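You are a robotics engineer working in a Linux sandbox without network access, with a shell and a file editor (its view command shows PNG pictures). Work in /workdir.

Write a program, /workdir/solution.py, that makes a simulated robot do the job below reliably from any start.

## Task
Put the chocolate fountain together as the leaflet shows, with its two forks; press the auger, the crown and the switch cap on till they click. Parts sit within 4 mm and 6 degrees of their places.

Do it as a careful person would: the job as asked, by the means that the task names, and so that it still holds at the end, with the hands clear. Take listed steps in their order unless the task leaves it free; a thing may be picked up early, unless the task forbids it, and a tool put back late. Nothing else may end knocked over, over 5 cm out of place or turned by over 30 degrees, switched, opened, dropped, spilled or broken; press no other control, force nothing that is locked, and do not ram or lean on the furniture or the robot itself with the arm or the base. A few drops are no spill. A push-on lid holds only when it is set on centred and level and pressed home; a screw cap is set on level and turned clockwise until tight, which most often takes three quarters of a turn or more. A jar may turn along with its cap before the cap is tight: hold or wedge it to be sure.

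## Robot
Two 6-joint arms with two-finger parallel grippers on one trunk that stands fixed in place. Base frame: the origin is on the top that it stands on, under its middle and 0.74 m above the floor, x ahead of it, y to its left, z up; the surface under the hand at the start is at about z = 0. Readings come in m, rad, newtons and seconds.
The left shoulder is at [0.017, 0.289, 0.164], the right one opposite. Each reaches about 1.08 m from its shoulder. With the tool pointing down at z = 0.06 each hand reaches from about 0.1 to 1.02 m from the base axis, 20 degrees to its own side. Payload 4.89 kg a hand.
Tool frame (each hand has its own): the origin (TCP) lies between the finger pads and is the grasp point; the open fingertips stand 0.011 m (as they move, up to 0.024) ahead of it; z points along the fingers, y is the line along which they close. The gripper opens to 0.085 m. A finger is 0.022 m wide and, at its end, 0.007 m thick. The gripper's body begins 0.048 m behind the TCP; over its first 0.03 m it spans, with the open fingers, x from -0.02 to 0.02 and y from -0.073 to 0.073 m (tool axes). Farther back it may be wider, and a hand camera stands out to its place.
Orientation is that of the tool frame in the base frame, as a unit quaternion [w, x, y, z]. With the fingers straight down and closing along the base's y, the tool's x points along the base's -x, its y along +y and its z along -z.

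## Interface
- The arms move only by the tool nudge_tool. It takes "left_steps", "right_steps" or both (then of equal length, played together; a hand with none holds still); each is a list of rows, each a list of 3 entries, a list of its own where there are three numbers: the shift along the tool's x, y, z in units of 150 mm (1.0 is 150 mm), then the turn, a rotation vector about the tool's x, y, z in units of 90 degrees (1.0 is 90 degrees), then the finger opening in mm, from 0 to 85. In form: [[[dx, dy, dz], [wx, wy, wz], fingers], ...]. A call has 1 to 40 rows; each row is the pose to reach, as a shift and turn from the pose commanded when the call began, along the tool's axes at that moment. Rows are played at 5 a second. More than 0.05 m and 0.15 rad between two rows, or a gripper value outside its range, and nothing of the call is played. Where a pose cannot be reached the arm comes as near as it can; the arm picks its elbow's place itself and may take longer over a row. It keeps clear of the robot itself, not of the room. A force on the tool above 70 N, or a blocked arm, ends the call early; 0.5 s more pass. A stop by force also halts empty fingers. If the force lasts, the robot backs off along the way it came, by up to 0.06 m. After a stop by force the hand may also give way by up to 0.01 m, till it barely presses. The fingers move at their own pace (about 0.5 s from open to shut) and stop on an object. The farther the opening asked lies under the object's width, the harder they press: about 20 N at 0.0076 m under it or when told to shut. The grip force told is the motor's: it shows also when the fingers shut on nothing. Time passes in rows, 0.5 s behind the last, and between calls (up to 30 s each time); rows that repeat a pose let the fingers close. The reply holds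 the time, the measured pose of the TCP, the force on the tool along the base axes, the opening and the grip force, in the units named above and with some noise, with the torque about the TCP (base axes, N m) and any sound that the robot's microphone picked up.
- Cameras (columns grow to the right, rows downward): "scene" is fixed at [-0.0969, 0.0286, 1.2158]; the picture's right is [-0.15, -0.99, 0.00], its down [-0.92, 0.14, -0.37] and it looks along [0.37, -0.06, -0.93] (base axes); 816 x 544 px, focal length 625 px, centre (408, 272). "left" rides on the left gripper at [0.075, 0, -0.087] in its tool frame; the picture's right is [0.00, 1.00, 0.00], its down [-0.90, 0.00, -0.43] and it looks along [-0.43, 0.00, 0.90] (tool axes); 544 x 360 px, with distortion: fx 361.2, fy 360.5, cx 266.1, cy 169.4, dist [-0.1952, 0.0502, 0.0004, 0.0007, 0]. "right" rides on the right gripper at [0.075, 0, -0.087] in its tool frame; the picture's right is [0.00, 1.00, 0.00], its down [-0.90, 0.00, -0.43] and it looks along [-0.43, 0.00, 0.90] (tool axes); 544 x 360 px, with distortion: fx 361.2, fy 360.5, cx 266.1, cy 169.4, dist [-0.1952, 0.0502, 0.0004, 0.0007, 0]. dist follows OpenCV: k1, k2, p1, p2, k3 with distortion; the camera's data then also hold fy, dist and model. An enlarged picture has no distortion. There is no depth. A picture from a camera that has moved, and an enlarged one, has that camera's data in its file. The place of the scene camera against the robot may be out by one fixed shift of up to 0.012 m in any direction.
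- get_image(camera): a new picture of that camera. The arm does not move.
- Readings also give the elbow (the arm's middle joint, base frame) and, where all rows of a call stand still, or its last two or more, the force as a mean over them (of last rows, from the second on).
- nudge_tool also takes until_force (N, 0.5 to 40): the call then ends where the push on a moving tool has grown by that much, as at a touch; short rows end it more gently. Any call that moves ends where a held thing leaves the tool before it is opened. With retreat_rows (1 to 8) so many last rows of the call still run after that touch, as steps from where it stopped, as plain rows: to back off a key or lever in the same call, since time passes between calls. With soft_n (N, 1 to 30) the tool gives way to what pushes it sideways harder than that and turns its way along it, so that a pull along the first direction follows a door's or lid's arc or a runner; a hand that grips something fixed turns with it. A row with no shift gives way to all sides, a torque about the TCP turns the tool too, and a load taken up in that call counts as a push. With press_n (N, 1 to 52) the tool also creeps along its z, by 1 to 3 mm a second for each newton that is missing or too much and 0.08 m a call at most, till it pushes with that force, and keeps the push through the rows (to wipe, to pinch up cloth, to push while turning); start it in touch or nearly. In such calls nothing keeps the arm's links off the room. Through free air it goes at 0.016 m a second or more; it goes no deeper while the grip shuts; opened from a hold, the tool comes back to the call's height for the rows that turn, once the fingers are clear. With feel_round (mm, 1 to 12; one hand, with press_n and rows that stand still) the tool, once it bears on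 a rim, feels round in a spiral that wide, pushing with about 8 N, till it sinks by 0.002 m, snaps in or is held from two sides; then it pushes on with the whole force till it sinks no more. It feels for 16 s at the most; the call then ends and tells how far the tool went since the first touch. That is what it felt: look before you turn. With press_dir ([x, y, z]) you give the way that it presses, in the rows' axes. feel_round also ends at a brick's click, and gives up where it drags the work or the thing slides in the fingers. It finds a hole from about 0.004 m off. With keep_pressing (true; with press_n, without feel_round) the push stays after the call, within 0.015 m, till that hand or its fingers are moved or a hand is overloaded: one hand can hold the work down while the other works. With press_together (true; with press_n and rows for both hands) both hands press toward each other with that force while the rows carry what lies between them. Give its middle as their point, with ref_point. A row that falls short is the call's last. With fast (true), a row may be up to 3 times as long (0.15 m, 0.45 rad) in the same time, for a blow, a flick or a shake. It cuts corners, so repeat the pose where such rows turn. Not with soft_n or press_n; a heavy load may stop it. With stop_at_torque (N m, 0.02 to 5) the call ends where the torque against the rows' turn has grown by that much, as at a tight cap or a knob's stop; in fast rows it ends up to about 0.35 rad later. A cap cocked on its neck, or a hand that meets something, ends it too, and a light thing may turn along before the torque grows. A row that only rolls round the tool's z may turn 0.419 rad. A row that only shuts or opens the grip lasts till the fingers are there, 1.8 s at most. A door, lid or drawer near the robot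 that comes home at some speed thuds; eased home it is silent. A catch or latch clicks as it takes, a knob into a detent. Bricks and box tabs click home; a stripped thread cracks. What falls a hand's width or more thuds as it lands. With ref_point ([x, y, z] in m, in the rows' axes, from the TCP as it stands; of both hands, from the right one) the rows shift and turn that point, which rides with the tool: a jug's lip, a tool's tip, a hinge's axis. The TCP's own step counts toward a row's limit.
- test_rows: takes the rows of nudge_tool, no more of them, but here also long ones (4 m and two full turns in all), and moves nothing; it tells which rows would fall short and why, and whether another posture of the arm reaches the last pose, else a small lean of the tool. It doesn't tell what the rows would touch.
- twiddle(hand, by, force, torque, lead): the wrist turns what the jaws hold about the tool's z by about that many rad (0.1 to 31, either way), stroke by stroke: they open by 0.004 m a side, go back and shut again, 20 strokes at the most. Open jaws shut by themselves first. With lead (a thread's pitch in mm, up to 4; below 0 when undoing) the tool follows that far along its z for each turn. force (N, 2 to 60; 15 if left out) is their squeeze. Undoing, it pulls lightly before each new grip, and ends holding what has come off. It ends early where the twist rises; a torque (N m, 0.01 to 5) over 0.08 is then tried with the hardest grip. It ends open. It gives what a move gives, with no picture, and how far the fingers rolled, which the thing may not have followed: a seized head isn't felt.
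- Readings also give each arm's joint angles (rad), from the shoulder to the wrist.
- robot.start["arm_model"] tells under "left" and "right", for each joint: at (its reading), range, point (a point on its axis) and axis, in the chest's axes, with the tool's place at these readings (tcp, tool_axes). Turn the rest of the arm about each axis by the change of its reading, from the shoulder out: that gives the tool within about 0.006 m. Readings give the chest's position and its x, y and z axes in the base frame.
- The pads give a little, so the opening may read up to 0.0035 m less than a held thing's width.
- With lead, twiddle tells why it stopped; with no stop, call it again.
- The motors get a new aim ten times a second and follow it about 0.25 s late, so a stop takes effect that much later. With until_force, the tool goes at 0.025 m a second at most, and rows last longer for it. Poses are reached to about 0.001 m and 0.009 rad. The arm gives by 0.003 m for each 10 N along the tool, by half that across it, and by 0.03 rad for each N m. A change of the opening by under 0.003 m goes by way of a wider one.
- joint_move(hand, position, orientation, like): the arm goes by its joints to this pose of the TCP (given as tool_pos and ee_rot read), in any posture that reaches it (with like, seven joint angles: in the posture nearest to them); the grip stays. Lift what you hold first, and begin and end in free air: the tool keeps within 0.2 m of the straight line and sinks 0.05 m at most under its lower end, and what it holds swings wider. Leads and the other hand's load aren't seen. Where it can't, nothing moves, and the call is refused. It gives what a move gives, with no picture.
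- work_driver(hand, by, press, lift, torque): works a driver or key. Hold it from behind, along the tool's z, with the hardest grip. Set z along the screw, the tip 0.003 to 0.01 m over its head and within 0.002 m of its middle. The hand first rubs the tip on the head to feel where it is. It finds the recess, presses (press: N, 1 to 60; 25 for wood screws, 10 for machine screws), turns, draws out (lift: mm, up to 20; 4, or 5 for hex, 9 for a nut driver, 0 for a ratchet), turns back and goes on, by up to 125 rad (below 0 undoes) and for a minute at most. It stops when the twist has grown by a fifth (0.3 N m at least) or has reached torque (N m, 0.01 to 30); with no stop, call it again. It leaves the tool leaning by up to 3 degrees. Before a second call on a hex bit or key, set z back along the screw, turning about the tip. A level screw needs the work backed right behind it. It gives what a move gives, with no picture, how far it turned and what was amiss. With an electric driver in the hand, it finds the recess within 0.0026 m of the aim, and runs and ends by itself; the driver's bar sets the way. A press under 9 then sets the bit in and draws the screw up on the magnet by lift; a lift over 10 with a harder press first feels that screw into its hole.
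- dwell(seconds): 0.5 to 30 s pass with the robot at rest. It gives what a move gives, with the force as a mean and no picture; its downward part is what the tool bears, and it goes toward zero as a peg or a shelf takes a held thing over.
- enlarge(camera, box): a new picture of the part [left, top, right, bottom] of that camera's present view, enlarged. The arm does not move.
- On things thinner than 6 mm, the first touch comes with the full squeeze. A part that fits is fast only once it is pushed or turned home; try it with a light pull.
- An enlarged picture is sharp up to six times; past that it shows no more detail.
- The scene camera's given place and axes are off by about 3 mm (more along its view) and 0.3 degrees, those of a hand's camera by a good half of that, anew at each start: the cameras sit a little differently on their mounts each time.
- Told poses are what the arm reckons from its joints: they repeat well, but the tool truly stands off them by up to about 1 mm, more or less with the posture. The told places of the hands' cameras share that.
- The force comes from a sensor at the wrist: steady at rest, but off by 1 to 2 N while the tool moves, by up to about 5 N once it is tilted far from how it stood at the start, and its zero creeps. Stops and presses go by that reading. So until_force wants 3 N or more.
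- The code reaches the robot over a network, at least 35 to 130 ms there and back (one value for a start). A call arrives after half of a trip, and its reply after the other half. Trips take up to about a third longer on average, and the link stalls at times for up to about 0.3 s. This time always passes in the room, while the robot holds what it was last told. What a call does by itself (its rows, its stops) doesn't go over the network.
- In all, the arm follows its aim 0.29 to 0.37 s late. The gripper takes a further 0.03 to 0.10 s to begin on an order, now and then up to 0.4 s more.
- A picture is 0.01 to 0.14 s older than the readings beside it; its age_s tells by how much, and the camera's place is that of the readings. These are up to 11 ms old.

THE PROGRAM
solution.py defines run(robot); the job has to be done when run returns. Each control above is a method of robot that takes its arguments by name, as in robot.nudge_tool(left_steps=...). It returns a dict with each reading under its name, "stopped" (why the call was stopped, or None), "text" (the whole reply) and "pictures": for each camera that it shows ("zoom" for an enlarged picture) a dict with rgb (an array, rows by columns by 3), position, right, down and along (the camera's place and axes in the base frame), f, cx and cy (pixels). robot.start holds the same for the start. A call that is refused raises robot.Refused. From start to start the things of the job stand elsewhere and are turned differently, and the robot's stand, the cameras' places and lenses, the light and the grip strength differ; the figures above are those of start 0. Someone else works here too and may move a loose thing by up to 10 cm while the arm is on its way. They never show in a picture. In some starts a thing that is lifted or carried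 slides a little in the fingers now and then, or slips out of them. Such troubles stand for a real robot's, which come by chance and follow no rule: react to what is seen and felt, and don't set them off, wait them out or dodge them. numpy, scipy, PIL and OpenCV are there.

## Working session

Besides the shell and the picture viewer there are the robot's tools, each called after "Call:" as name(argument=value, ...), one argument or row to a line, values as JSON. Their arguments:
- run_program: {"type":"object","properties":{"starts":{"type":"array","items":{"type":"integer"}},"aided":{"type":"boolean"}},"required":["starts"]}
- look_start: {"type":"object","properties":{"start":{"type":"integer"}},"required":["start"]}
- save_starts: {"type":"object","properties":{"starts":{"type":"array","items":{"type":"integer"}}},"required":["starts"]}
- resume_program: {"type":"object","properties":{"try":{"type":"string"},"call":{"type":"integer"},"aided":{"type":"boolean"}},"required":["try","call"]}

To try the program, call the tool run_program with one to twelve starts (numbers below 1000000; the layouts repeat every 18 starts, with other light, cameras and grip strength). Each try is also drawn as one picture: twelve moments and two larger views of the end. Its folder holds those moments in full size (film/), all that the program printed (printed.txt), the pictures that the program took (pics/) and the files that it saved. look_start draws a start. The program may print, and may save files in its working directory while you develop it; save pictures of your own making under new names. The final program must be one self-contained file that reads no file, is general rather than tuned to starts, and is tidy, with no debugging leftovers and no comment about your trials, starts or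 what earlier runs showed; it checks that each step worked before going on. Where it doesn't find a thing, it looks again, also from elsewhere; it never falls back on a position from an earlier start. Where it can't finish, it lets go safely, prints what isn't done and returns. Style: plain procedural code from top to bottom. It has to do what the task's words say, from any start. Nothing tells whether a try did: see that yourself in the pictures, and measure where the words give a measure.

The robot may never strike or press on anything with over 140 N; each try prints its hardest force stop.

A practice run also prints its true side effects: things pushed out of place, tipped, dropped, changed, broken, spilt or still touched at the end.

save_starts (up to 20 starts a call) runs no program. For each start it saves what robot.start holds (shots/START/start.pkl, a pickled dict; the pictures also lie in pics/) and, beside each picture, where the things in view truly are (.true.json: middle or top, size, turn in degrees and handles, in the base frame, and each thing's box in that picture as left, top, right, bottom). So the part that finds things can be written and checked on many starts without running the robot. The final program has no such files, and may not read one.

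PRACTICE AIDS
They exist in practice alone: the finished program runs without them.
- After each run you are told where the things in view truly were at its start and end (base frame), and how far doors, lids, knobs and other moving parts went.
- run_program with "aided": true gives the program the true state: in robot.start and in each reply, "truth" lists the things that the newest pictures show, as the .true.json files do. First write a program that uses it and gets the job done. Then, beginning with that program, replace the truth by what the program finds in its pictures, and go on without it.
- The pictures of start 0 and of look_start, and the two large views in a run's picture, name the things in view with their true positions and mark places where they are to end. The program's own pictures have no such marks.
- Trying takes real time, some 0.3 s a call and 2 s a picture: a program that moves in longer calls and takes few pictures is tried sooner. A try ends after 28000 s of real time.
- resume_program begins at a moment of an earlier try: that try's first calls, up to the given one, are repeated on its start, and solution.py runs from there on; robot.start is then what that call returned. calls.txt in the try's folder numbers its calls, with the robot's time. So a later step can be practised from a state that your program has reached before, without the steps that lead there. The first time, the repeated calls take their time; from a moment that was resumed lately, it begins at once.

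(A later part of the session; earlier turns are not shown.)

```bash
cd /workdir && cat src/30_motion.py src/60_look.py
```

```text
# ---------------------------------------------------------------------------
# Moving
# ---------------------------------------------------------------------------

TRAVEL_GAP = 0.02
OVER_ALL = 0.155    # an empty hand keeps above the tallest loose part, which may not be where it was seen
HEARD = []      # the sounds that moves have made


def rows_to(hand, poses):
    place, axes = tool_now(hand)
    shifts = (poses[0] - place) @ axes / 0.15
    turns = Rotation.from_matrix(axes.T @ poses[1]).as_rotvec() / (np.pi / 2)
    for k in range(1, len(turns)):
        if np.linalg.norm(turns[k] - turns[k - 1]) > 2:
            turns[k] -= 4 * unit(turns[k])
    return [[shift.tolist(), spin.tolist(), ASKED[hand] / MM] for shift, spin in zip(shifts, turns)]


def nudge(robot, hand, rows, **options):
    """Plays rows; tells why they were stopped, if they were."""
    try:
        NOW.update(robot.nudge_tool(**{hand + "_steps": rows}, **options))
    except robot.Refused:
        return "refused"
    HEARD.extend(told for told in NOW["text"].splitlines() if told.startswith("heard"))
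    return NOW["stopped"]


def play(robot, hand, poses, **options):
    for first in range(0, len(poses[0]), 40):
        stopped = nudge(robot, hand, rows_to(hand, picked(poses, slice(first, first + 40))), **options)
        if stopped:
            return stopped
    return None


def line(start, end, step):
    """Poses from one to the other, without the first."""
    spin = Rotation.from_matrix(end[1] @ start[1].T).as_rotvec()
    count = int(np.ceil(max(np.linalg.norm(end[0] - start[0]), 0.3 * np.linalg.norm(spin), 1e-6) / step))
    shares = np.arange(1, count + 1)[:, None] / count
    return start[0] + shares * (end[0] - start[0]), turn(shares * spin) @ start[1]


def joined(*paths):
    return np.concatenate([path[0] for path in paths]), np.concatenate([path[1] for path in paths])


def picked(poses, index):
    return poses[0][index], poses[1][index]


def slide(robot, hand, goal, step=0.015, **options):
    path = line(tool_now(hand), goal, step)
    return play(robot, hand, joined(path, picked(path, [-1])), **options)


def settle(robot, hand, goal):
    """Goes to a near pose and takes out what is left of the error."""
    for _ in range(3):
        stopped = slide(robot, hand, goal)
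        place, axes = tool_now(hand)
        if stopped or (np.linalg.norm(place - goal[0]) < 0.3 * MM and np.abs(axes - goal[1]).max() < 0.003):
            break
    return stopped


def set_fingers(robot, hand, opening):
    ASKED[hand] = float(np.clip(opening, 0, WIDE_OPEN))
    nudge(robot, hand, [[[0, 0, 0], [0, 0, 0], ASKED[hand] / MM]] * 3)


def joint_line(hand, corners):
    """Joint angles along straight legs between corners, about a centimetre of the hand apart."""
    legs = [corners[0][None]]
    for start, end in zip(corners, corners[1:]):
        count = 1 + int(np.abs(end - start) @ [60, 60, 45, 25, 25, 12])
        legs.append(np.linspace(start, end, count + 1)[1:])
    return np.concatenate(legs)


def raised(hand, joints, rise):
    place, axes = tool_poses(hand, joints)
    return solve_joints(hand, (place + rise * UP, axes))[0]


def ways(hand, start, goal):
    """Lists of corners worth trying, the low and short ones first."""
    yield [start, goal]
    low, high = tool_poses(hand, [start, goal])[0][:, 2]
    for level in np.arange(min(low, high) + 0.03, 0.5, 0.035):
        over_start, over_goal = raised(hand, start, max(level - low, 0)), raised(hand, goal, max(level - high, 0))
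        yield [start, over_start, over_goal, goal]
    for spread in np.linspace(0.15, 0.6, 60):
        over_start, over_goal = (raised(hand, end, RANDOM.uniform(0, 0.15)) for end in (start, goal))
        between = (over_start + over_goal) / 2 + RANDOM.normal(0, spread, 6) * [0.6, 0.6, 0.6, 0.8, 0.8, 1]
        yield [start, over_start, np.clip(between, JOINT_LOW, JOINT_HIGH), over_goal, goal]


def find_way(hand, goal):
    """Clear ways, for an empty hand the high ones first; close to its ends a way may be as tight as they are."""
    start, lower = joints_now(hand), []
    end_gaps = free_gap(hand, np.array([start, goal])) - 0.002
    for corners in ways(hand, start, goal):
        if not np.all(np.isfinite(corners)):
            continue
        way = joint_line(hand, corners)
        places = tool_poses(hand, way)[0]
        from_ends = places[:, None] - places[[0, -1]]
        wanted = np.minimum((end_gaps + 0.15 * np.linalg.norm(from_ends, axis=-1)).min(1), TRAVEL_GAP)
        floor = np.minimum((places[[0, -1], 2] + np.linalg.norm(from_ends[..., :2], axis=-1)).min(1), OVER_ALL + 0.025)
        if all(np.all(free_gap(hand, way[part]) >= wanted[part]) for part in (slice(3, None, 6), slice(None))):
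            if hand in HELD or np.all(places[:, 2] > floor - 0.01):
                yield way
            else:
                lower.append(way)
    yield from lower


def paced(hand, way, step):
    """Rows along a way, gathering speed at its start and easing off at its end."""
    places, axes = tool_poses(hand, way)
    spins = Rotation.from_matrix(axes[1:] @ axes[:-1].transpose(0, 2, 1)).magnitude()
    length = np.r_[0, np.cumsum(np.maximum(np.linalg.norm(np.diff(places, axis=0), axis=1), 0.32 * spins) + 1e-6)]
    count = int(length[-1] / step) + 3
    speeds = np.minimum(1, 0.4 * np.minimum(np.arange(1, count + 1), np.arange(count, 0, -1)))
    marks = np.r_[np.cumsum(speeds) / speeds.sum(), 1] * length[-1]
    return tool_poses(hand, np.stack([np.interp(marks, length, angles) for angles in way.T], -1))


def reachable(robot, hand, poses):
    """Asks the robot whether it would follow these poses."""
    some = np.unique(np.linspace(0, len(poses[0]) - 1, 40).round().astype(int))
    try:
        return "fall short" not in robot.test_rows(**{hand + "_steps": rows_to(hand, picked(poses, some))})["text"]
    except robot.Refused:
        return False


def parking_places(hand):
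    """Folded postures, turned to various sides."""
    places = np.array([[SIDE[hand] * np.radians(yaw), shoulder, elbow, shoulder + elbow, np.pi / 2, 0]
                       for shoulder, elbow in ((-0.55, 1.75), (-0.8, 1.6), (-0.35, 1.0))
                       for yaw in -SIDE[hand] * np.array([0, 20, 45, 75, -20, -45])])
    return places[arm_gap(hand, places, HELD.get(hand)) > 0.03]


def best_parking(hand, postures, load=None):
    """Where the other arm leaves room for these postures (None if it can stay), and how much."""
    staying = gap_between_arms(hand, postures, joints_now(OTHER[hand]), load).min()
    if staying > 0.07:
        return None, staying
    places = parking_places(OTHER[hand])
    gaps = np.array([gap_between_arms(hand, postures, place, load).min() for place in places])
    best = np.argmax(np.minimum(gaps, 0.15) - 0.001 * np.arange(len(gaps)))
    return (places[best], gaps[best]) if gaps[best] > staying + 0.01 else (None, staying)


def make_way(robot, hand, postures, load=None):
    place, _ = best_parking(hand, postures, load)
    if place is not None and not follow(robot, OTHER[hand], place):
        follow(robot, hand, parking_places(hand)[0])
        follow(robot, OTHER[hand], place)


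def follow(robot, hand, goal, then=None):
    """Takes a clear way to these joint angles, provided that the poses `then` can be reached from there."""
    for _, way in zip(range(3), find_way(hand, goal)):
        poses = paced(hand, way, 0.03 if hand in HELD else 0.042)
        if reachable(robot, hand, poses if then is None else joined(poses, then)):
            stopped = play(robot, hand, poses)
            return not stopped and np.linalg.norm(tool_now(hand)[0] - poses[0][-1]) < 0.005
    return False


def travel(robot, hand, goal, then=None):
    """Moves the other arm aside if need be, and goes to these joint angles."""
    make_way(robot, hand, joint_line(hand, [joints_now(hand), goal])[::-4], HELD.get(hand))
    return follow(robot, hand, goal, then)


# ---------------------------------------------------------------------------
# Looking
# ---------------------------------------------------------------------------

LENS = {}       # hand: its camera's focal lengths, centre and distortion
CALIBRATED = []
MOUNTED = []    # the parts that are on the fountain

# Where the left camera stands, what it looks at and its heading; the right one mirrors that.
SURVEY = [((0.36, 0.08, 0.54), (0.50, 0.08, 0), 0), ((0.36, 0.34, 0.54), (0.50, 0.42, 0), 0),
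          ((0.30, 0.28, 0.54), (0.22, 0.36, 0), -20), ((0.24, 0.08, 0.54), (0.14, 0.12, 0), -30)]


def aimed(eyes, target, headings):
    """Tool poses that point the hand's camera at a target."""
    along = unit(target - eyes)
    right = unit(np.cross(yawed(headings)[..., 0], along))
    axes = np.stack([right, np.cross(along, right), along], -1) @ CAMERA_AXES
    return eyes - axes @ CAMERA_AT, axes


def whole_view(robot, hand):
    return view_from(hand, robot.get_image(camera=hand)["pictures"][hand])


def extent(name, pose):
    """Points that span a thing."""
    return pose[0] + np.concatenate([part_balls(piece)[:, :3] + offset for piece, offset in PIECES[name]]) @ pose[1].T


def close_up(robot, hand, points, margin):
    """An enlarged picture of some points and a margin round them."""
    place, axes = tool_now(hand)
    columns, rows, depths = project(dict(LENS[hand], hand=hand, position=place - BIAS[hand] + axes @ CAMERA_AT,
                                         axes=CAMERA_AXES @ axes.T), points)
    pixels, size = np.c_[columns, rows], np.array([544, 360])
    low, high = np.clip(pixels.min(0), 0, size), np.clip(pixels.max(0), 0, size)
    half = np.clip((high - low) / 2 + margin * LENS[hand]["f"] / np.median(depths), [45, 30], size / 2)
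    centre = np.clip((low + high) / 2, half, size - half)
    frame = np.r_[centre - half, centre + half].round().astype(int).tolist()
    return view_from(hand, robot.enlarge(camera=hand, box=frame)["pictures"]["zoom"])


def effort(hand, joints):
    """How far the arm has to turn to get to these joint angles."""
    return np.abs(joints - joints_now(hand)) @ [1.0, 1.0, 1.0, 0.6, 0.6, 0.35]


def viewpoints(hand, target, size, distance, things):
    """Joint angles that give the camera a clear view of a point, and the directions from there to the camera."""
    directions = np.concatenate([axes_at(lean, count) for lean, count in ((0, 1), (12, 6), (24, 12), (36, 12))])
    ring = target + axes_at(80, 6) * size
    directions = directions[[unobstructed(ring, target + distance * way, things).mean() > 0.8 for way in directions]]
    headings = np.tile(np.arange(0, 360, 30), len(directions))
    directions = np.repeat(directions, 12, 0)
    joints = solve_joints(hand, aimed(target + distance * directions, target, headings))
    solved = np.isfinite(joints).all(1)
    joints, directions = joints[solved], directions[solved]
    if not len(joints):
        return joints, directions
    links = np.concatenate([arm_balls(hand, joints),
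                            np.repeat(arm_balls(OTHER[hand], joints_now(OTHER[hand]))[:, :6], len(joints), 0)], 1)
    along = np.clip(np.sum((links[..., :3] - target) * directions[:, None], -1), 0, distance - 0.08)
    aside = np.linalg.norm(links[..., :3] - target - along[..., None] * directions[:, None], axis=-1) - links[..., 3]
    good = ((aside - size * (1 - along / distance)).min(1) > 0) & (arm_gap(hand, joints) > 0.03)
    good &= gap_to(WORLD, placed(hand_balls(WIDE_OPEN), tool_poses(hand, joints))) > 0.03
    return joints[good], directions[good]


def stations(robot, hands, name, count, distance, rolling=0.0):
    """Takes a camera to several places round a thing and gives its hand at each; the second hand stands in."""
    target = middle(name, WORLD[name])
    things = world_without(name, "table", "board", holder_of(name))
    for hand in hands:
        options = [viewpoints(hand, target, radius(name), reach, things) for reach in (distance, distance + 0.07)]
        joints, directions = (np.concatenate(column) for column in zip(*options))
        if count == 0 or not len(joints):
            continue
        park(robot, OTHER[hand])
        ASKED[hand] = WIDE_OPEN
        merits = -0.5 * (np.arange(len(joints)) >= len(options[0][0])) - abs(degrees_between(directions, UP) - 24) / 40
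        places, axes = tool_poses(hand, joints)
        merits -= 40 * np.maximum(OVER_ALL + 0.01 - places[:, 2], 0)
        sideways = axes[..., 1]
        for _ in range(count + 4):
            best = np.argmax(merits - 0.5 * effort(hand, joints))
            if count > 0 and merits[best] > -50 and travel(robot, hand, joints[best]):
                merits += np.minimum(degrees_between(directions, directions[best]), 40) / 12
                merits += rolling * np.minimum(degrees_between(sideways, sideways[best]), 100) / 100
                count -= 1
                yield hand
            merits[np.abs(joints - joints[best]).max(1) < 0.3] = -99


def park(robot, hand):
    """Folds an arm out of the way, unless it is already."""
    places = parking_places(hand)
    if effort(hand, places).min() > 0.1:
        any(travel(robot, hand, place) for place in places[:4])


def survey(robot, shift=NOWHERE):
    """Pictures of the whole table, from both hands."""
    views = []
    for hand in SIDE:
        if hand not in HELD:
            mirror = np.array([1, -SIDE[hand], 1])
            set_fingers(robot, hand, WIDE_OPEN)
            for eye, target, heading in SURVEY:
                joints = solve_joints(hand, aimed((eye + shift) * mirror, target * mirror, heading * mirror[1]))[0]
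                if np.isfinite(joints).all():
                    travel(robot, hand, joints)
                views.append(whole_view(robot, hand))
            park(robot, hand)
    return views


def fit_mount(hand, views):
    """Fits a camera's mount to its views of the base; gives the base's pose and the fit's quality."""
    base, freedom = WORLD["base"], slack([4 * MM, 4 * MM, 1 * MM], spin=1)
    gains, misses = [], []
    for view in views:
        seen = climb("base", base, [view], slack(4 * MM, spin=0.7), [3 * MM, 1.5 * MM, 0.7 * MM])[0]
        seen, quality = fit("base", seen, [view], slack(1.5 * MM, spin=0.4))
        points = np.repeat([SWITCH_AT + 0.013 * UP, 0.07 * UP, -SWITCH_AT + 0.06 * UP], 2, 0)
        points, moved = base[0] + points @ base[1].T, seen[0] + points @ seen[1].T
        normals = unit(np.cross(np.tile(view["axes"][:2], (3, 1)), points - camera(view)[0]))
        weight = quality ** 2 / (0.2 * MM)
        gains.append(weight * np.c_[np.c_[normals, np.cross(points - base[0], normals)] @ freedom,
                                    mount_gains(view, points, normals)])
        misses.append(weight * np.sum((moved - points) * normals, 1))
    gains, misses = np.concatenate(gains), np.concatenate(misses)
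    solution = np.linalg.solve(gains.T @ gains + np.eye(12), gains.T @ misses)
    MOUNT[hand] = solution[6:] * MOUNT_SLACK
    return fit("base", nudged(base, freedom @ solution[:6], base[0]), views, freedom, base[0], calibrate=hand)


def calibrate(robot, hand):
    """Measures the camera's mount, and makes this arm agree with the other on where the base is."""
    views = [close_up(robot, hand, extent("base", WORLD["base"]), 0.01)
             for _ in stations(robot, [hand], "base", 5, 0.26, rolling=2.5)]
    base, quality = fit_mount(hand, views) if len(views) > 2 else (None, 0.0)
    if quality < 0.3:
        MOUNT[hand] = np.zeros(6)
        return
    if not CALIBRATED:
        WORLD["base"] = base[0] * [1, 1, 0] + BOARD_TOP * UP, base[1]
    BIAS[hand] = WORLD["base"][0] - base[0]
    CALIBRATED.append(hand)


def refine(name, pose, views, shift):
    """The best fit near a pose, with its rating and the share of its outline that lies on edges."""
    lean = 2.5 if height(name) > 0.1 else 7
    for freedom in (slack(shift, lean, 0, pose[1]), slack(1.5 * MM, lean / 2, 0, pose[1])):
        pose, rating = climb(name, pose, views, freedom, [2 * MM, 1 * MM, 0.5 * MM])
    pose, quality = fit(name, pose, views, slack(1.5 * MM, lean / 2, 0, pose[1]))
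    return (pose[0], frame_along(pose[1][:, 2])), rate(name, picked(pose, None), views, 0.7 * MM)[0], quality


def flipped(name, pose):
    """The pose end for end, tipped so that the part rests as it would."""
    axis = pose[1][:, 2] * [-1, -1, 1]
    return middle(name, pose) - axis * height(name) / 2, frame_along(axis)


def identify(name, views):
    """The pose that explains close pictures of a part best, with its rating and quality."""
    def worth(entry):
        return (entry[1] + entry[2]) * likelihood(name, entry[0])

    found = search(name, views, sum(resting_ways(name), []), near_spots(middle(name, WORLD[name]), 0.018, 0.003))
    fits = [refine(name, pose, views, 2.5 * MM) for pose in [WORLD[name]] + [pose for _, pose in found[:4]]]
    best = max(fits, key=worth)
    if lean_of(best[0]) > 60:
        best = max(best, refine(name, flipped(name, best[0]), views, 4 * MM), key=worth)
    return best


def examine(robot, hands, name):
    """Looks closely where a part is thought to be, twice as long if it doesn't stand; tells whether it is there."""
    places, views = stations(robot, hands, name, 4, 0.26), []
    for _ in range(2):
        views += [close_up(robot, hand, extent(name, WORLD[name]), 0.018) for hand in islice(places, 2)]
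        if not views:
            return False
        pose, rating, quality = identify(name, views)
        if rating < 0.5 * SURE[name] or quality < 0.3:
            return False
        note(name, pose)
        if lean_of(pose) < 20:
            break
    return True


def look_round(robot, hands, name):
    """Looks for a part in the wider neighbourhood of where it was."""
    spots = near_spots(middle(name, WORLD[name]), 0.2, 0.005)
    views = [whole_view(robot, hand) for hand in stations(robot, hands, name, 3, 0.38)]
    LEADS[name] = search(name, views, sum(resting_ways(name), []), spots) if views else []


def loose_parts():
    return [name for name in SURE if name not in MOUNTED and name not in dict(HELD.values())]


def find_base_again(robot):
    """Measures where the base is now, and moves what is mounted on it along."""
    views = [whole_view(robot, hand) for hand in stations(robot, SIDE, "base", 3, 0.36)]
    old = WORLD["base"]
    spots = near_spots(old[0], 0.11, 0.005) + BOARD_TOP * UP
    yaws = np.degrees(np.arctan2(old[1][1, 0], old[1][0, 0])) + np.arange(-30, 31, 3.0)
    if views:
        new, quality = fit("base", find_flat("base", spots, yaws, views)[0], views, slack([2 * MM, 2 * MM, 0], spin=0.5))
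        if quality > 0.25:
            for name in ["base"] + MOUNTED:
                WORLD[name] = compose(new, compose(invert(old), WORLD[name]))
```

```bash
cd /workdir && cat src/70_grasp.py src/80_plan.py
```

```text
# ---------------------------------------------------------------------------
# Choosing grasps
# ---------------------------------------------------------------------------

# The bands that the pads may hold, as (radius, from height, to height) in mm.
BANDS = {"cap": [(13, 0, 14.7)], "basin": [(26.4, 4, 28.5)], "auger": [(4, 104, 125)],
         "tower": [(14.5, 100, 130), (17, 71, 100), (19.5, 42, 71)], "large tier": [(24.1, 18.3, 32)],
         "middle tier": [(21.7, 18.3, 32)], "small tier": [(19.2, 18.3, 32)], "crown": [(25, 22, 23)],
         "green fork": [(6, 84, 118)], "yellow fork": [(6, 84, 118)]}
BEST_TILT = {"basin": 20, "large tier": 40, "middle tier": 30, "small tier": 30}
SPARE = 0.012       # how much wider than a part the fingers open
SPINS = yawed(np.arange(0, 360, 10))
GROUND = ("table", "board", "base")
SHUNNED = []        # tool poses at which a grasp has failed

# Grasps are kept that clear the ground by this much where the part stands, and where it lies.
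ANY = -np.inf
GROUND_NEEDS = np.array([(ANY, ANY), (2.5, ANY), (4, ANY), (7, ANY), (ANY, 2.5), (ANY, 4), (ANY, 7), (-0.5, 2.2),
                         (2.2, 2.2), (4, 4)]) * MM


def over_ground(name, balls, lean):
    """How high sets of balls in a part's frame are over the ground when the part rests at a lean."""
    upward = turn([0, np.radians(lean), 0])[:, 2]
    return ((balls[..., :3] - height(name) / 2 * UP) @ upward - balls[..., 3]).min(1) + resting_height(name, lean)


@lru_cache(None)
def grasps(name):
    """Ways to hold a part, the best first: their merits, widths and the tool's poses in the part's frame."""
    found = []
    for band, (r, low, high) in enumerate(np.array(BANDS[name]) * MM):
        tip, touch = tip_reach(2 * r), np.linspace(low, high, 15)[:, None] * UP
        aims = np.array([(x * MM, 0, tip - depth * MM) for x in range(-8, 9) for depth in (*range(2, 10), *range(10, 24, 2))])
        for tilt in range(-130, 131, 10):
            axes = TOOL_DOWN @ turn([0, np.radians(tilt), 0])
            places = (low + high) / 2 * UP - aims @ axes.T
            x, _, z = ((touch - places[:, None]) @ axes).transpose(2, 0, 1)
            inside = np.minimum(0.011 - abs(x), np.minimum(tip - z, z - tip + 0.035))
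            balls = placed(hand_balls(round(2 * r + 0.005, 3)), (places, np.broadcast_to(axes, (len(places), 3, 3))))
            gaps = gap_to({name: (NOWHERE, EYE)}, balls)
            merits = (np.minimum((inside > MM).mean(1) * (high - low), 0.022) / 0.012
                      + np.minimum(inside.max(1), 0.007) / 0.005 + aims[:, 2] / 0.1 - abs(aims[:, 0]) / 0.04
                      + np.minimum(gaps / 0.002 - 1.2, 0) - abs(tilt - BEST_TILT.get(name, 0)) / 60 - 0.3 * band)
            merits[(gaps < 1.4 * MM) | (inside.max(1) < 4 * MM)] = -np.inf
            lows = np.stack([over_ground(name, balls * [np.sign(tilt + 1), 1, 1, 1], lean)
                             for lean in steady_leans(name)[:2]], -1)
            clear = np.all(lows > GROUND_NEEDS[:, None], -1)
            chosen = set(np.argmax(np.where(clear, merits, -np.inf), 1)[clear.any(1)])
            found += [(merits[k], 2 * r, places[k], axes) for k in chosen if np.isfinite(merits[k])]
    merits, widths, places, axes = (np.array(column) for column in zip(*sorted(found, key=lambda grasp: -grasp[0])))
    return merits, widths, (places, axes)


def round_about(pose, tool):
    """The tool's poses for a grasp at every bearing round a part."""
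    level = unit(np.cross(UP, pose[1][:, 2]) + 1e-9 * EYE[1])
    axes = np.stack([np.cross(level, pose[1][:, 2]), level, pose[1][:, 2]], -1)
    return compose((pose[0], (axes if lean_of(pose) > 5 else pose[1]) @ SPINS), tool)


def lifted(pose, rise):
    return pose[0] + rise * UP, pose[1]


def ease(hands, poses, width, things, rise):
    """For each hand, how well it can come straight down to each pose and leave again; -inf if it can't."""
    joints = np.array([[solve_joints(hand, lifted(poses, up)) for up in (0, rise)] for hand in hands])
    solved = np.isfinite(joints).all((1, 3))
    corners = hand_balls(round(width, 3))[::5]
    usable = solved.any(0) & ((poses[0][:, 2:] + poses[1][:, 2] @ corners[:, :3].T - corners[:, 3]).min(1) > 0)
    gaps = np.full(len(usable), 0.015)
    for up, opening in [(0, width)] + [(up, width + SPARE) for up in np.linspace(0, rise, 2 + int(rise / 0.025))]:
        balls = placed(hand_balls(round(opening, 3)), lifted(picked(poses, usable), up))
        gaps[usable] = np.minimum(gaps[usable], np.minimum(
            gap_to({name: things[name] for name in things if name not in GROUND}, balls, 0.015),
            2 * gap_to({name: things[name] for name in things if name in GROUND}, balls, 0.008)))
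        usable &= gaps > 0.003
    merits = np.full(solved.shape, -np.inf)
    for hand, angles, good, own_merits in zip(hands, joints, solved & usable, merits):
        if good.any():
            room = np.minimum(*(arm_gap(hand, level[good]) for level in angles))
            margin = np.minimum(angles - JOINT_LOW, JOINT_HIGH - angles)[:, good].min((0, 2))
            own_merits[good] = np.where(room > 0.018, np.log(gaps[good] / 0.015) + 1.5 * np.log(np.maximum(room, MM) / 0.05)
                                        + np.minimum(margin, 0.5) - 0.5 - 0.15 * abs(angles[0, good, 5]), -np.inf)
    for place, axes in SHUNNED:
        merits -= 2 * ((np.linalg.norm(poses[0] - place, axis=1) < 0.02) & (np.abs(poses[1] - axes).max((1, 2)) < 0.45))
    return merits


def access(name, pose, things, rise=0.06, wanted=True):
    """The ease of the wanted grasps on a part in some pose, by hand, grasp and bearing."""
    _, widths, tools = grasps(name)
    merits = np.full((len(SIDE), len(widths), len(SPINS)), -np.inf)
    for width in np.unique(widths):
        alike = np.flatnonzero((widths == width) & wanted)
        for some in (alike[first:first + 20] for first in range(0, len(alike), 20)):
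            poses = joined(*(round_about(pose, picked(tools, k)) for k in some))
            merits[:, some] = ease(SIDE, poses, width, things, rise).reshape(len(SIDE), len(some), -1)
    return merits


def best_plan(name, takes, goal, puts):
    """The best way to bring a part from where it is to a goal, given its access at both."""
    merits, widths, tools = grasps(name)
    totals = merits[:, None] + takes + puts.max(2, keepdims=True)
    hand, grasp, spin = np.unravel_index(np.argmax(totals), totals.shape)
    tool = picked(round_about(WORLD[name], picked(tools, grasp)), spin)
    return {"merit": totals.max(), "name": name, "hand": list(SIDE)[hand], "width": widths[grasp],
            "tool": compose(invert(WORLD[name]), tool), "goal": goal}


def free_spots(name, centre, things, kept_free=()):
    """A few level places with plenty of room and far from the table's edge, the better and nearer ones first."""
    spots = grid(np.arange(-0.26, 0.25, 0.02), np.arange(-0.5, 0.51, 0.02), 0.03) @ WORLD["board"][1].T + WORLD["board"][0]
    spots = spots[(abs(past_edge(spots)) > half_size(name) + 0.005) & (spots[:, 1] > ARM_FOOT["right"][1] + half_size(name))]
    room = np.min([distance_to(other, pose, spots) for other, pose in things.items() if other not in ("table", "board")]
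                  + [np.linalg.norm((spots - point)[:, :2], axis=1) - 0.13 for point in (*ARM_FOOT.values(), *kept_free)], 0)
    merits = np.where(room > half_size(name) + 0.012, np.minimum(room - half_size(name), 0.07), -np.inf)
    merits += 0.03 * (past_edge(spots) < 0) - 0.05 * np.linalg.norm(spots - centre, axis=1)
    for _ in range(6):
        best = np.argmax(merits)
        if np.isfinite(merits[best]):
            yield spots[best]
        merits[np.linalg.norm(spots - spots[best], axis=1) < 0.12] = -np.inf


def resting_goals(name, spot):
    """The poses in which a part can be left at a spot, the upright one first."""
    axes = np.r_[[UP], axes_at(steady_leans(name)[1], 8)][("fork" in name):]
    return [picked(resting_poses(name, spot[None], axis), 0) for axis in axes]


# ---------------------------------------------------------------------------
# Choosing the next move
# ---------------------------------------------------------------------------

# The leaflet's steps: what each part goes onto, where on the base, its foot's height over the board once it is
# seated, and the height of what it has to pass over.
STEPS = {"cap": ("switch", SWITCH_AT, 0.0165, 0.024),
         "basin": ("motor", NOWHERE, 0.058, 0.081),
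         "auger": ("motor", NOWHERE, 0.0705, 0.092),
         "tower": ("basin", NOWHERE, 0.062, 0.195),
         "large tier": ("tower", NOWHERE, 0.092, 0.195),
         "middle tier": ("tower", NOWHERE, 0.1215, 0.195),
         "small tier": ("tower", NOWHERE, 0.150, 0.195),
         "crown": ("tower", NOWHERE, 0.1845, 0.195),
         "green fork": ("sleeve", SLEEVE_AT["green fork"], 0.013, 0.063),
         "yellow fork": ("sleeve", SLEEVE_AT["yellow fork"], 0.013, 0.063)}
CLICKING = ("cap", "auger", "crown")
HOVER = 0.016
EASY = -1.2         # a plan of this merit is taken without looking for a better one
DETOUR = 0.7        # what it costs in merit to put a part down on the way


def target_of(name):
    """The pose of what a part goes onto."""
    onto, at, _, _ = STEPS[name]
    return WORLD[onto] if onto in MOUNTED else compose(WORLD["base"], (at, EYE))


def seat_of(name):
    return target_of(name)[0] * [1, 1, 0] + (BOARD_TOP + STEPS[name][2]) * UP, EYE


def hover_rise(name):
    return STEPS[name][3] + HOVER - STEPS[name][2]


def possible(merits):
    """Which grasps can be reached at all."""
    return np.isfinite(merits).any((0, 2))


def best_of(plans):
    return max(plans, key=lambda plan: plan["merit"], default={"merit": -np.inf})


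def straight_plan(name, things):
    """The best plan that takes a part to its seat; the less good grasps are tried only if need be."""
    for wanted in (np.arange(len(grasps(name)[0])) < 16, True):
        takes = access(name, WORLD[name], things, wanted=wanted)
        plan = best_plan(name, takes, None, access(name, seat_of(name), things, hover_rise(name), possible(takes)))
        if plan["merit"] > 0.5:
            break
    return plan


def shifting_plan(name, things, kept_free=()):
    """The best plan that leaves a part at a free spot from where it can go straight to its seat."""
    takes, options = access(name, WORLD[name], things), []
    if possible(takes).any():
        at_seat = access(name, seat_of(name), things, hover_rise(name))
        for spot in free_spots(name, middle(name, WORLD[name]), things, kept_free):
            for goal in resting_goals(name, spot):
                there = access(name, goal, things, wanted=possible(takes) | possible(at_seat))
                plan, onward = best_plan(name, takes, goal, there), best_plan(name, there, None, at_seat)["merit"]
                options.append(dict(plan, merit=0.8 * min(plan["merit"], onward) + 0.2 * max(plan["merit"], onward) - DETOUR))
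                if best_of(options)["merit"] > EASY + 0.5:
                    return best_of(options)
    return best_of(options)


def take_merit(name, things):
    return np.max(grasps(name)[0][:, None] + access(name, WORLD[name], things))


def next_plan(name):
    """The plan to carry out now for a part: its goal is None if it leads to the seat.

    A part that can't go straight there is first put down in a better way, or a neighbour is moved aside."""
    centre, options = middle(name, WORLD[name]), [straight_plan(name, world_without(name))]
    if best_of(options)["merit"] < EASY:
        options.append(shifting_plan(name, world_without(name)))
    apart = {other: np.linalg.norm(middle(other, WORLD[other]) - centre) - half_size(other)
             for other in loose_parts() if other in world_without(name)}
    for other in sorted(apart, key=lambda other: apart[other] + ("fork" in other)):
        if best_of(options)["merit"] < EASY - 1.5 and apart[other] < 0.15:
            freed = take_merit(name, world_without(name, other))
            if freed > take_merit(name, world_without(name)) + 0.7:
                plan = shifting_plan(other, world_without(other), [centre])
                options.append(dict(plan, merit=min(plan["merit"], freed - 2 * DETOUR)))
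    return best_of(options) if np.isfinite(best_of(options)["merit"]) else None
```

```bash
cd /workdir && cat src/90_work.py
```

```text
# ---------------------------------------------------------------------------
# Taking, carrying and letting go
# ---------------------------------------------------------------------------

SQUEEZE = 0.012     # how far under a part's width the fingers are asked to shut
TOUCH = 4           # newtons


def held_pose(hand):
    return compose(tool_now(hand), HELD[hand][1])


def tool_for(hand, goal):
    """The tool's pose that brings the held part to a goal by the least turn."""
    axes = held_pose(hand)[1]
    spin = goal[1] @ frame_along(axes[:, 2] @ goal[1]).T @ goal[1].T
    return compose((goal[0], spin @ axes), invert(HELD[hand][1]))


def holding(hand):
    return NOW[hand + "_opening"] > ASKED[hand] + 0.004 and NOW[hand + "_grasp_force"] > 4


def rise_clear(robot, hand):
    """Goes straight up till the hand and its load are clear of things."""
    here = tool_now(hand)
    rises = np.arange(0.03, 0.2, 0.01)
    joints = solve_joints(hand, (here[0] + rises[:, None] * UP, np.broadcast_to(here[1], (len(rises), 3, 3))))
    solved = np.isfinite(joints).all(1)
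    if solved.any():
        gaps = np.minimum(free_gap(hand, joints[solved]), TRAVEL_GAP)
        slide(robot, hand, lifted(here, rises[solved][np.argmax(gaps - 0.01 * rises[solved])]), 0.008)


def come_over(robot, hand, tool, rise):
    """Travels to a place from where the hand can go straight down to a pose."""
    over = lifted(tool, rise)
    joints = solve_joints(hand, over)[0]
    return np.isfinite(joints).all() and travel(robot, hand, joints, then=line(over, tool, 0.02))


def bear_down(robot, hand, goal, force):
    """Goes down to somewhat below a pose, or till it bears with a force; gives the height left over the pose."""
    slide(robot, hand, lifted(goal, -0.006 - 0.0003 * force), 0.002, until_force=force)
    return tool_now(hand)[0][2] - goal[0][2]


def check_grip(hand, view, standing=False):
    """Measures how the part sits in the fingers, where it may have slid or swung unless it still stands."""
    name, tool, pose = HELD[hand][0], tool_now(hand), held_pose(hand)
    pinch = pose[0] + pose[1][:, 2] * ((tool[0] + 0.014 * tool[1][:, 2] - pose[0]) @ pose[1][:, 2])
    near = slack([MM, MM, 0.1 * MM] if standing else [0.4 * MM, 0.4 * MM, 1.5 * MM], 0.5)
    fits = [fit(name, pose, [view], near, pinch)]
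    for shift, swing in ((3 * MM, 5), (9 * MM, 18))[:1 if standing else 2]:
        wide = slack([shift, 0.3 * MM, shift], [0.3, swing], 0, tool[1])
        found = climb(name, pose, [view], wide, [shift / 2, shift / 3, MM, 0.5 * MM], pinch)[0]
        fits.append(fit(name, found, [view], slack([MM, 0.5 * MM, MM], [0.3, 1], 0, tool[1]), pinch))
    best = max(quality for _, quality in fits)
    if best > 0.27:
        HELD[hand] = name, compose(invert(tool), next(pose for pose, quality in fits if quality > best - 0.1))
    return best > 0.27 or best == 0


def take(robot, plan):
    """Comes down on a part and grips it, provided that it still is where it was seen."""
    name, hand, width = plan["name"], plan["hand"], plan["width"]
    tool = compose(WORLD[name], plan["tool"])
    SHUNNED.append(tool)
    rise = max(extent(name, WORLD[name])[:, 2].max() + 0.045 - tool[0][2], 0.05)
    ASKED[hand] = width + SPARE
    if not (come_over(robot, hand, tool, rise) or come_over(robot, hand, tool, 0.045)):
        return False
    view = close_up(robot, hand, extent(name, WORLD[name]), 0.012)
    pose, quality = fit(name, WORLD[name], [view], slack([MM, MM, 0]))
    if 0 < quality < 0.27:
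        return False
    WORLD[name], tool = pose, compose(pose, plan["tool"])
    slide(robot, hand, lifted(tool, tool_now(hand)[0][2] - tool[0][2]))
    if not slide(robot, hand, tool, 0.005, until_force=6):
        set_fingers(robot, hand, width - SQUEEZE)
    if holding(hand) and abs(NOW[hand + "_opening"] - width + MM) < 0.004:
        place, axes = compose(invert(tool_now(hand)), WORLD.pop(name))
        HELD[hand] = name, (place * [1, 0, 1], frame_along(unit(axes[:, 2] * [1, 0, 1])))
        if check_grip(hand, close_up(robot, hand, extent(name, held_pose(hand)), 0.008), standing=True):
            SHUNNED.pop()
            rise_clear(robot, hand)
            return True
        WORLD[name] = pose
        del HELD[hand]
    set_fingers(robot, hand, max(width, NOW[hand + "_opening"] - 0.004) + SPARE)
    rise_clear(robot, hand)
    return False


def carry(robot, hand, goal, rise):
    """Brings the held part over a goal, turned to where the hand has room; a fork keeps its bearing if it can."""
    name, grip = HELD[hand]
    puts = round_about(compose(tool_for(hand, goal), grip), invert(grip))
    merits = ease([hand], puts, NOW[hand + "_opening"] + MM, WORLD, rise)[0]
    merits -= 0.3 * np.nan_to_num(effort(hand, solve_joints(hand, lifted(puts, rise))))
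    merits[0] += 1.0 if "fork" in name else 0.1
    for best in np.argsort(-merits)[:5]:
        if np.isfinite(merits[best]) and holding(hand) and come_over(robot, hand, picked(puts, best), rise):
            return holding(hand)
    return False


def let_go(robot, hand):
    name, pose = HELD[hand][0], held_pose(hand)
    del HELD[hand]
    note(name, pose)
    LEADS[name] = [(1.0, WORLD[name])]
    opening = NOW[hand + "_opening"] + 0.002
    if lean_of(pose) > 45:
        # The fingers first give only a little, and fence a lying part in till it has stopped rolling.
        set_fingers(robot, hand, opening + 0.002)
        NOW.update(robot.dwell(seconds=3))
    set_fingers(robot, hand, opening + SPARE)
    rise_clear(robot, hand)


def set_down(robot, hand, goal):
    """Leaves the held part at rest at a free place."""
    name = HELD[hand][0]
    if not carry(robot, hand, goal, 0.04):
        return False
    check_grip(hand, close_up(robot, hand, extent(name, held_pose(hand)), 0.008))
    tool = tool_for(hand, goal)
    settle(robot, hand, lifted(tool, 0.025))
    bear_down(robot, hand, lifted(tool, -0.008), TOUCH)
    if not holding(hand):
        return False
    let_go(robot, hand)
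    return True


def empty_hand(robot, hand):
    """Sets down what a hand still holds, or notes where to look for what has slipped out of it."""
    name, centre = HELD[hand][0], middle(HELD[hand][0], held_pose(hand))
    for spot in free_spots(name, centre, WORLD):
        for goal in resting_goals(name, spot):
            if holding(hand) and set_down(robot, hand, goal):
                return
    centre = middle(name, held_pose(hand))
    if holding(hand):
        bear_down(robot, hand, lifted(tool_now(hand), -centre[2]), TOUCH)
        let_go(robot, hand)
        return
    del HELD[hand]
    WORLD[name] = picked(resting_poses(name, centre[None], UP), 0)
    LEADS[name] = [(1.0, seat_of(name))] * bool(np.linalg.norm((centre - seat_of(name)[0])[:2]) < 0.02)
    rise_clear(robot, hand)


# ---------------------------------------------------------------------------
# Putting the parts on
# ---------------------------------------------------------------------------

CAUGHT = 0.0045     # a part that bears higher than this over its seat has caught on a rim
POKES = np.concatenate([axes_at(90, count) * ring * MM for ring, count in ((0, 1), (1.0, 6), (2.0, 10), (3.1, 14))])
SURVEY_SHIFTS = np.array([[0, 0, 0], [0.05, 0.06, -0.03], [-0.04, -0.05, -0.03]])


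def clicked():
    return any("snap" in sound or "click" in sound for sound in HEARD)


def seat_seen(name, view):
    """A part's seat, going by where a picture shows what it goes onto."""
    onto, target = STEPS[name][0], target_of(name)
    searched = climb(onto, target, [view], slack([4 * MM, 4 * MM, 0]), [2 * MM, MM, 0.5 * MM])[0]
    fits = [fit(onto, start, [view], slack([0.8 * MM, 0.8 * MM, 0.2 * MM])) for start in (target, searched)]
    found, quality = fits[1] if fits[1][1] > fits[0][1] + 0.06 else fits[0]
    return seat_of(name)[0] + (found[0] - target[0]) * [1, 1, 0] * (quality > 0.27), EYE


def felt(robot, hand):
    """The level part of the force on the resting tool."""
    NOW.update(robot.dwell(seconds=0.5))
    return np.array(NOW[hand + "_force"]) * [1, 1, 0]


def poke_round(robot, hand, goal, left, free):
    """Tries places round a goal where the held part has caught, first those that it is pushed toward.

    Gives the first goal at which it sinks further, and the height that is left there."""
    push = unit(felt(robot, hand) - free)
    for offset in POKES[np.argsort(np.linalg.norm(POKES, axis=1) - 0.45 * POKES @ push)]:
        aim = goal[0] + offset, goal[1]
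        if offset.any():
            slide(robot, hand, lifted(tool_now(hand), 0.003))
            slide(robot, hand, lifted(aim, left + 0.003), until_force=TOUCH)
        reached = bear_down(robot, hand, aim, TOUCH)
        if reached < left - 0.003 or clicked() or not holding(hand):
            return aim, reached
    return None, left


def insert(robot, hand, seat):
    """Lowers the held part onto its seat, and pushes it till it clicks if it is one that does."""
    name, goal = HELD[hand][0], tool_for(hand, seat)
    settle(robot, hand, lifted(goal, hover_rise(name) - 0.008))
    HEARD.clear()
    free = felt(robot, hand)
    left = bear_down(robot, hand, goal, TOUCH + 2 * (name == "tower"))
    while goal and left > CAUGHT and holding(hand) and not clicked():
        goal, left = poke_round(robot, hand, goal, left, free)
    down = abs(left) <= CAUGHT and holding(hand)
    for force in (10, 20):
        if down and name in CLICKING and not clicked():
            bear_down(robot, hand, goal, force)
    return down or clicked()


def mount(robot, hand):
    """Lines the held part up with its seat and puts it on; follows the base where that has been pushed a little."""
    name = HELD[hand][0]
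    for _ in range(6):
        if not carry(robot, hand, seat_of(name), hover_rise(name)):
            return False
        view = close_up(robot, hand, np.r_[extent(name, held_pose(hand)), extent(name, seat_of(name))], 0.008)
        if not check_grip(hand, view):
            return False
        seat, pose = seat_seen(name, view), held_pose(hand)
        drift = seat[0] - seat_of(name)[0]
        if np.linalg.norm(drift) > 0.0025:
            WORLD.update({thing: (WORLD[thing][0] + drift, WORLD[thing][1]) for thing in ["base"] + MOUNTED})
        if np.linalg.norm(pose[0] - lifted(seat, hover_rise(name))[0]) < 0.005 and lean_of(pose) < 2.5:
            if insert(robot, hand, seat):
                return True
            slide(robot, hand, lifted(tool_now(hand), seat[0][2] + hover_rise(name) - held_pose(hand)[0][2]), 0.005)
    return False


def on_seat(name, pose):
    off = pose[0] - seat_of(name)[0]
    return np.linalg.norm(off[:2]) < 0.005 and abs(off[2]) < 0.0035 and lean_of(pose) < 5


def seen_seated(robot, hand, name):
    """Whether a picture shows a part on its seat, where it was let go."""
    pose = WORLD[name][0] * [1, 1, 0] + seat_of(name)[0] * UP, EYE
    view = close_up(robot, hand, extent(name, pose), 0.01)
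    pose, quality = fit(name, pose, [view], slack([0.8 * MM, 0.8 * MM, 0.5 * MM], 1))
    return quality > 0.3 and on_seat(name, pose)


def press_home(robot, name):
    """Presses a part that sits on its seat down with the fingertips."""
    opening = 0.04 if name == "crown" else 0.0
    tools = round_about(WORLD[name], ((height(name) + tip_reach(opening)) * UP, TOOL_DOWN))
    merits = ease(SIDE, lifted(tools, 0.006), opening, WORLD, 0.03)
    for best in np.argsort(-merits.ravel())[:5]:
        hand, tool = list(SIDE)[best // len(SPINS)], picked(tools, best % len(SPINS))
        ASKED[hand] = opening
        if np.isfinite(merits.flat[best]) and come_over(robot, hand, tool, 0.03):
            left = bear_down(robot, hand, tool, 30)
            rise_clear(robot, hand)
            return left < CAUGHT
    return False


def hands_for(name):
    """Both hands, first the one that is likely to take a part."""
    plan = straight_plan(name, world_without(name))
    hand = plan["hand"] if np.isfinite(plan["merit"]) else "left" if WORLD[name][0][1] > 0 else "right"
    return hand, OTHER[hand]


def follow_leads(robot, name):
    """Looks closely at the likeliest places of a part till it is found."""
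    tried = []
    for _, pose in LEADS[name]:
        if len(tried) < 3 and all(np.linalg.norm(middle(name, pose) - centre) > 0.02 for centre in tried):
            tried.append(middle(name, pose))
            note(name, pose)
            if examine(robot, hands_for(name), name):
                LEADS[name] = [(1.0, WORLD[name])]
                return True
    return False


def locate(robot, name):
    """Finds a part at close range, searching ever wider if it isn't where it was seen."""
    last = WORLD.get(name)
    if follow_leads(robot, name):
        return True
    if last:
        WORLD[name] = last
        look_round(robot, hands_for(name), name)
        if follow_leads(robot, name):
            return True
    for shift in SURVEY_SHIFTS:
        find_parts(loose_parts(), survey(robot, shift))
        if follow_leads(robot, name):
            return True
    return False


def look_again(robot, name):
    """Surveys the other loose parts anew, in case one of them has come to stand in the way."""
    find_parts([other for other in loose_parts() if other != name], survey(robot, SURVEY_SHIFTS[RANDOM.integers(3)]))


def put_on(robot, name):
    """Does one step of the leaflet, and tries again where something goes wrong."""
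    for attempt in range(12):
        if attempt % 3 == 2:
            look_again(robot, name)
        if not locate(robot, name):
            return False
        if on_seat(name, WORLD[name]) and (name not in CLICKING or press_home(robot, name)):
            return True
        plan = next_plan(name)
        if plan and plan["name"] != name and locate(robot, plan["name"]):
            plan = next_plan(name)
        if plan and take(robot, plan):
            hand = plan["hand"]
            if plan["goal"]:
                set_down(robot, hand, plan["goal"])
            elif mount(robot, hand):
                fast = name not in CLICKING or clicked()
                let_go(robot, hand)
                if seen_seated(robot, hand, name) and fast:
                    return True
            if hand in HELD:
                empty_hand(robot, hand)
                find_base_again(robot)
    return False


def look_at_room(robot):
    """Finds the base, what stands round it and the parts, and calibrates both cameras on the base."""
    for shift in SURVEY_SHIFTS:
        views = survey(robot, shift)
        for hand in SIDE:
            learn_wood(hand, views)
        if find_room(views):
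            find_parts(list(SURE), views)
            for hand in SIDE:
                calibrate(robot, hand)
            find_parts(list(SURE), views)
            return True
    return False


def run(robot):
    NOW.update(robot.start)
    for hand in SIDE:
        ARM_FOOT[hand] = np.array(robot.start["arm_model"][hand]["point"][0]) + robot.start["chest position"] * UP
        LENS[hand] = {key: robot.start["pictures"][hand][key] for key in ("f", "fy", "cx", "cy", "dist")}
        ASKED[hand] = WIDE_OPEN
    WORLD.update({"table": (NOWHERE, EYE), "mast": (NOWHERE, EYE), "back wall": (0.69 * EYE[0], EYE),
                  "side wall": (0.54 * EYE[1], EYE)})
    if look_at_room(robot):
        for name in STEPS:
            if not put_on(robot, name):
                break
            WORLD[name] = seat_of(name)
            MOUNTED.append(name)
    for hand in SIDE:
        park(robot, hand)
    missing = [name for name in STEPS if name not in MOUNTED]
    print("Not put on: " + ", ".join(missing) if missing else "The fountain is put together.")
```

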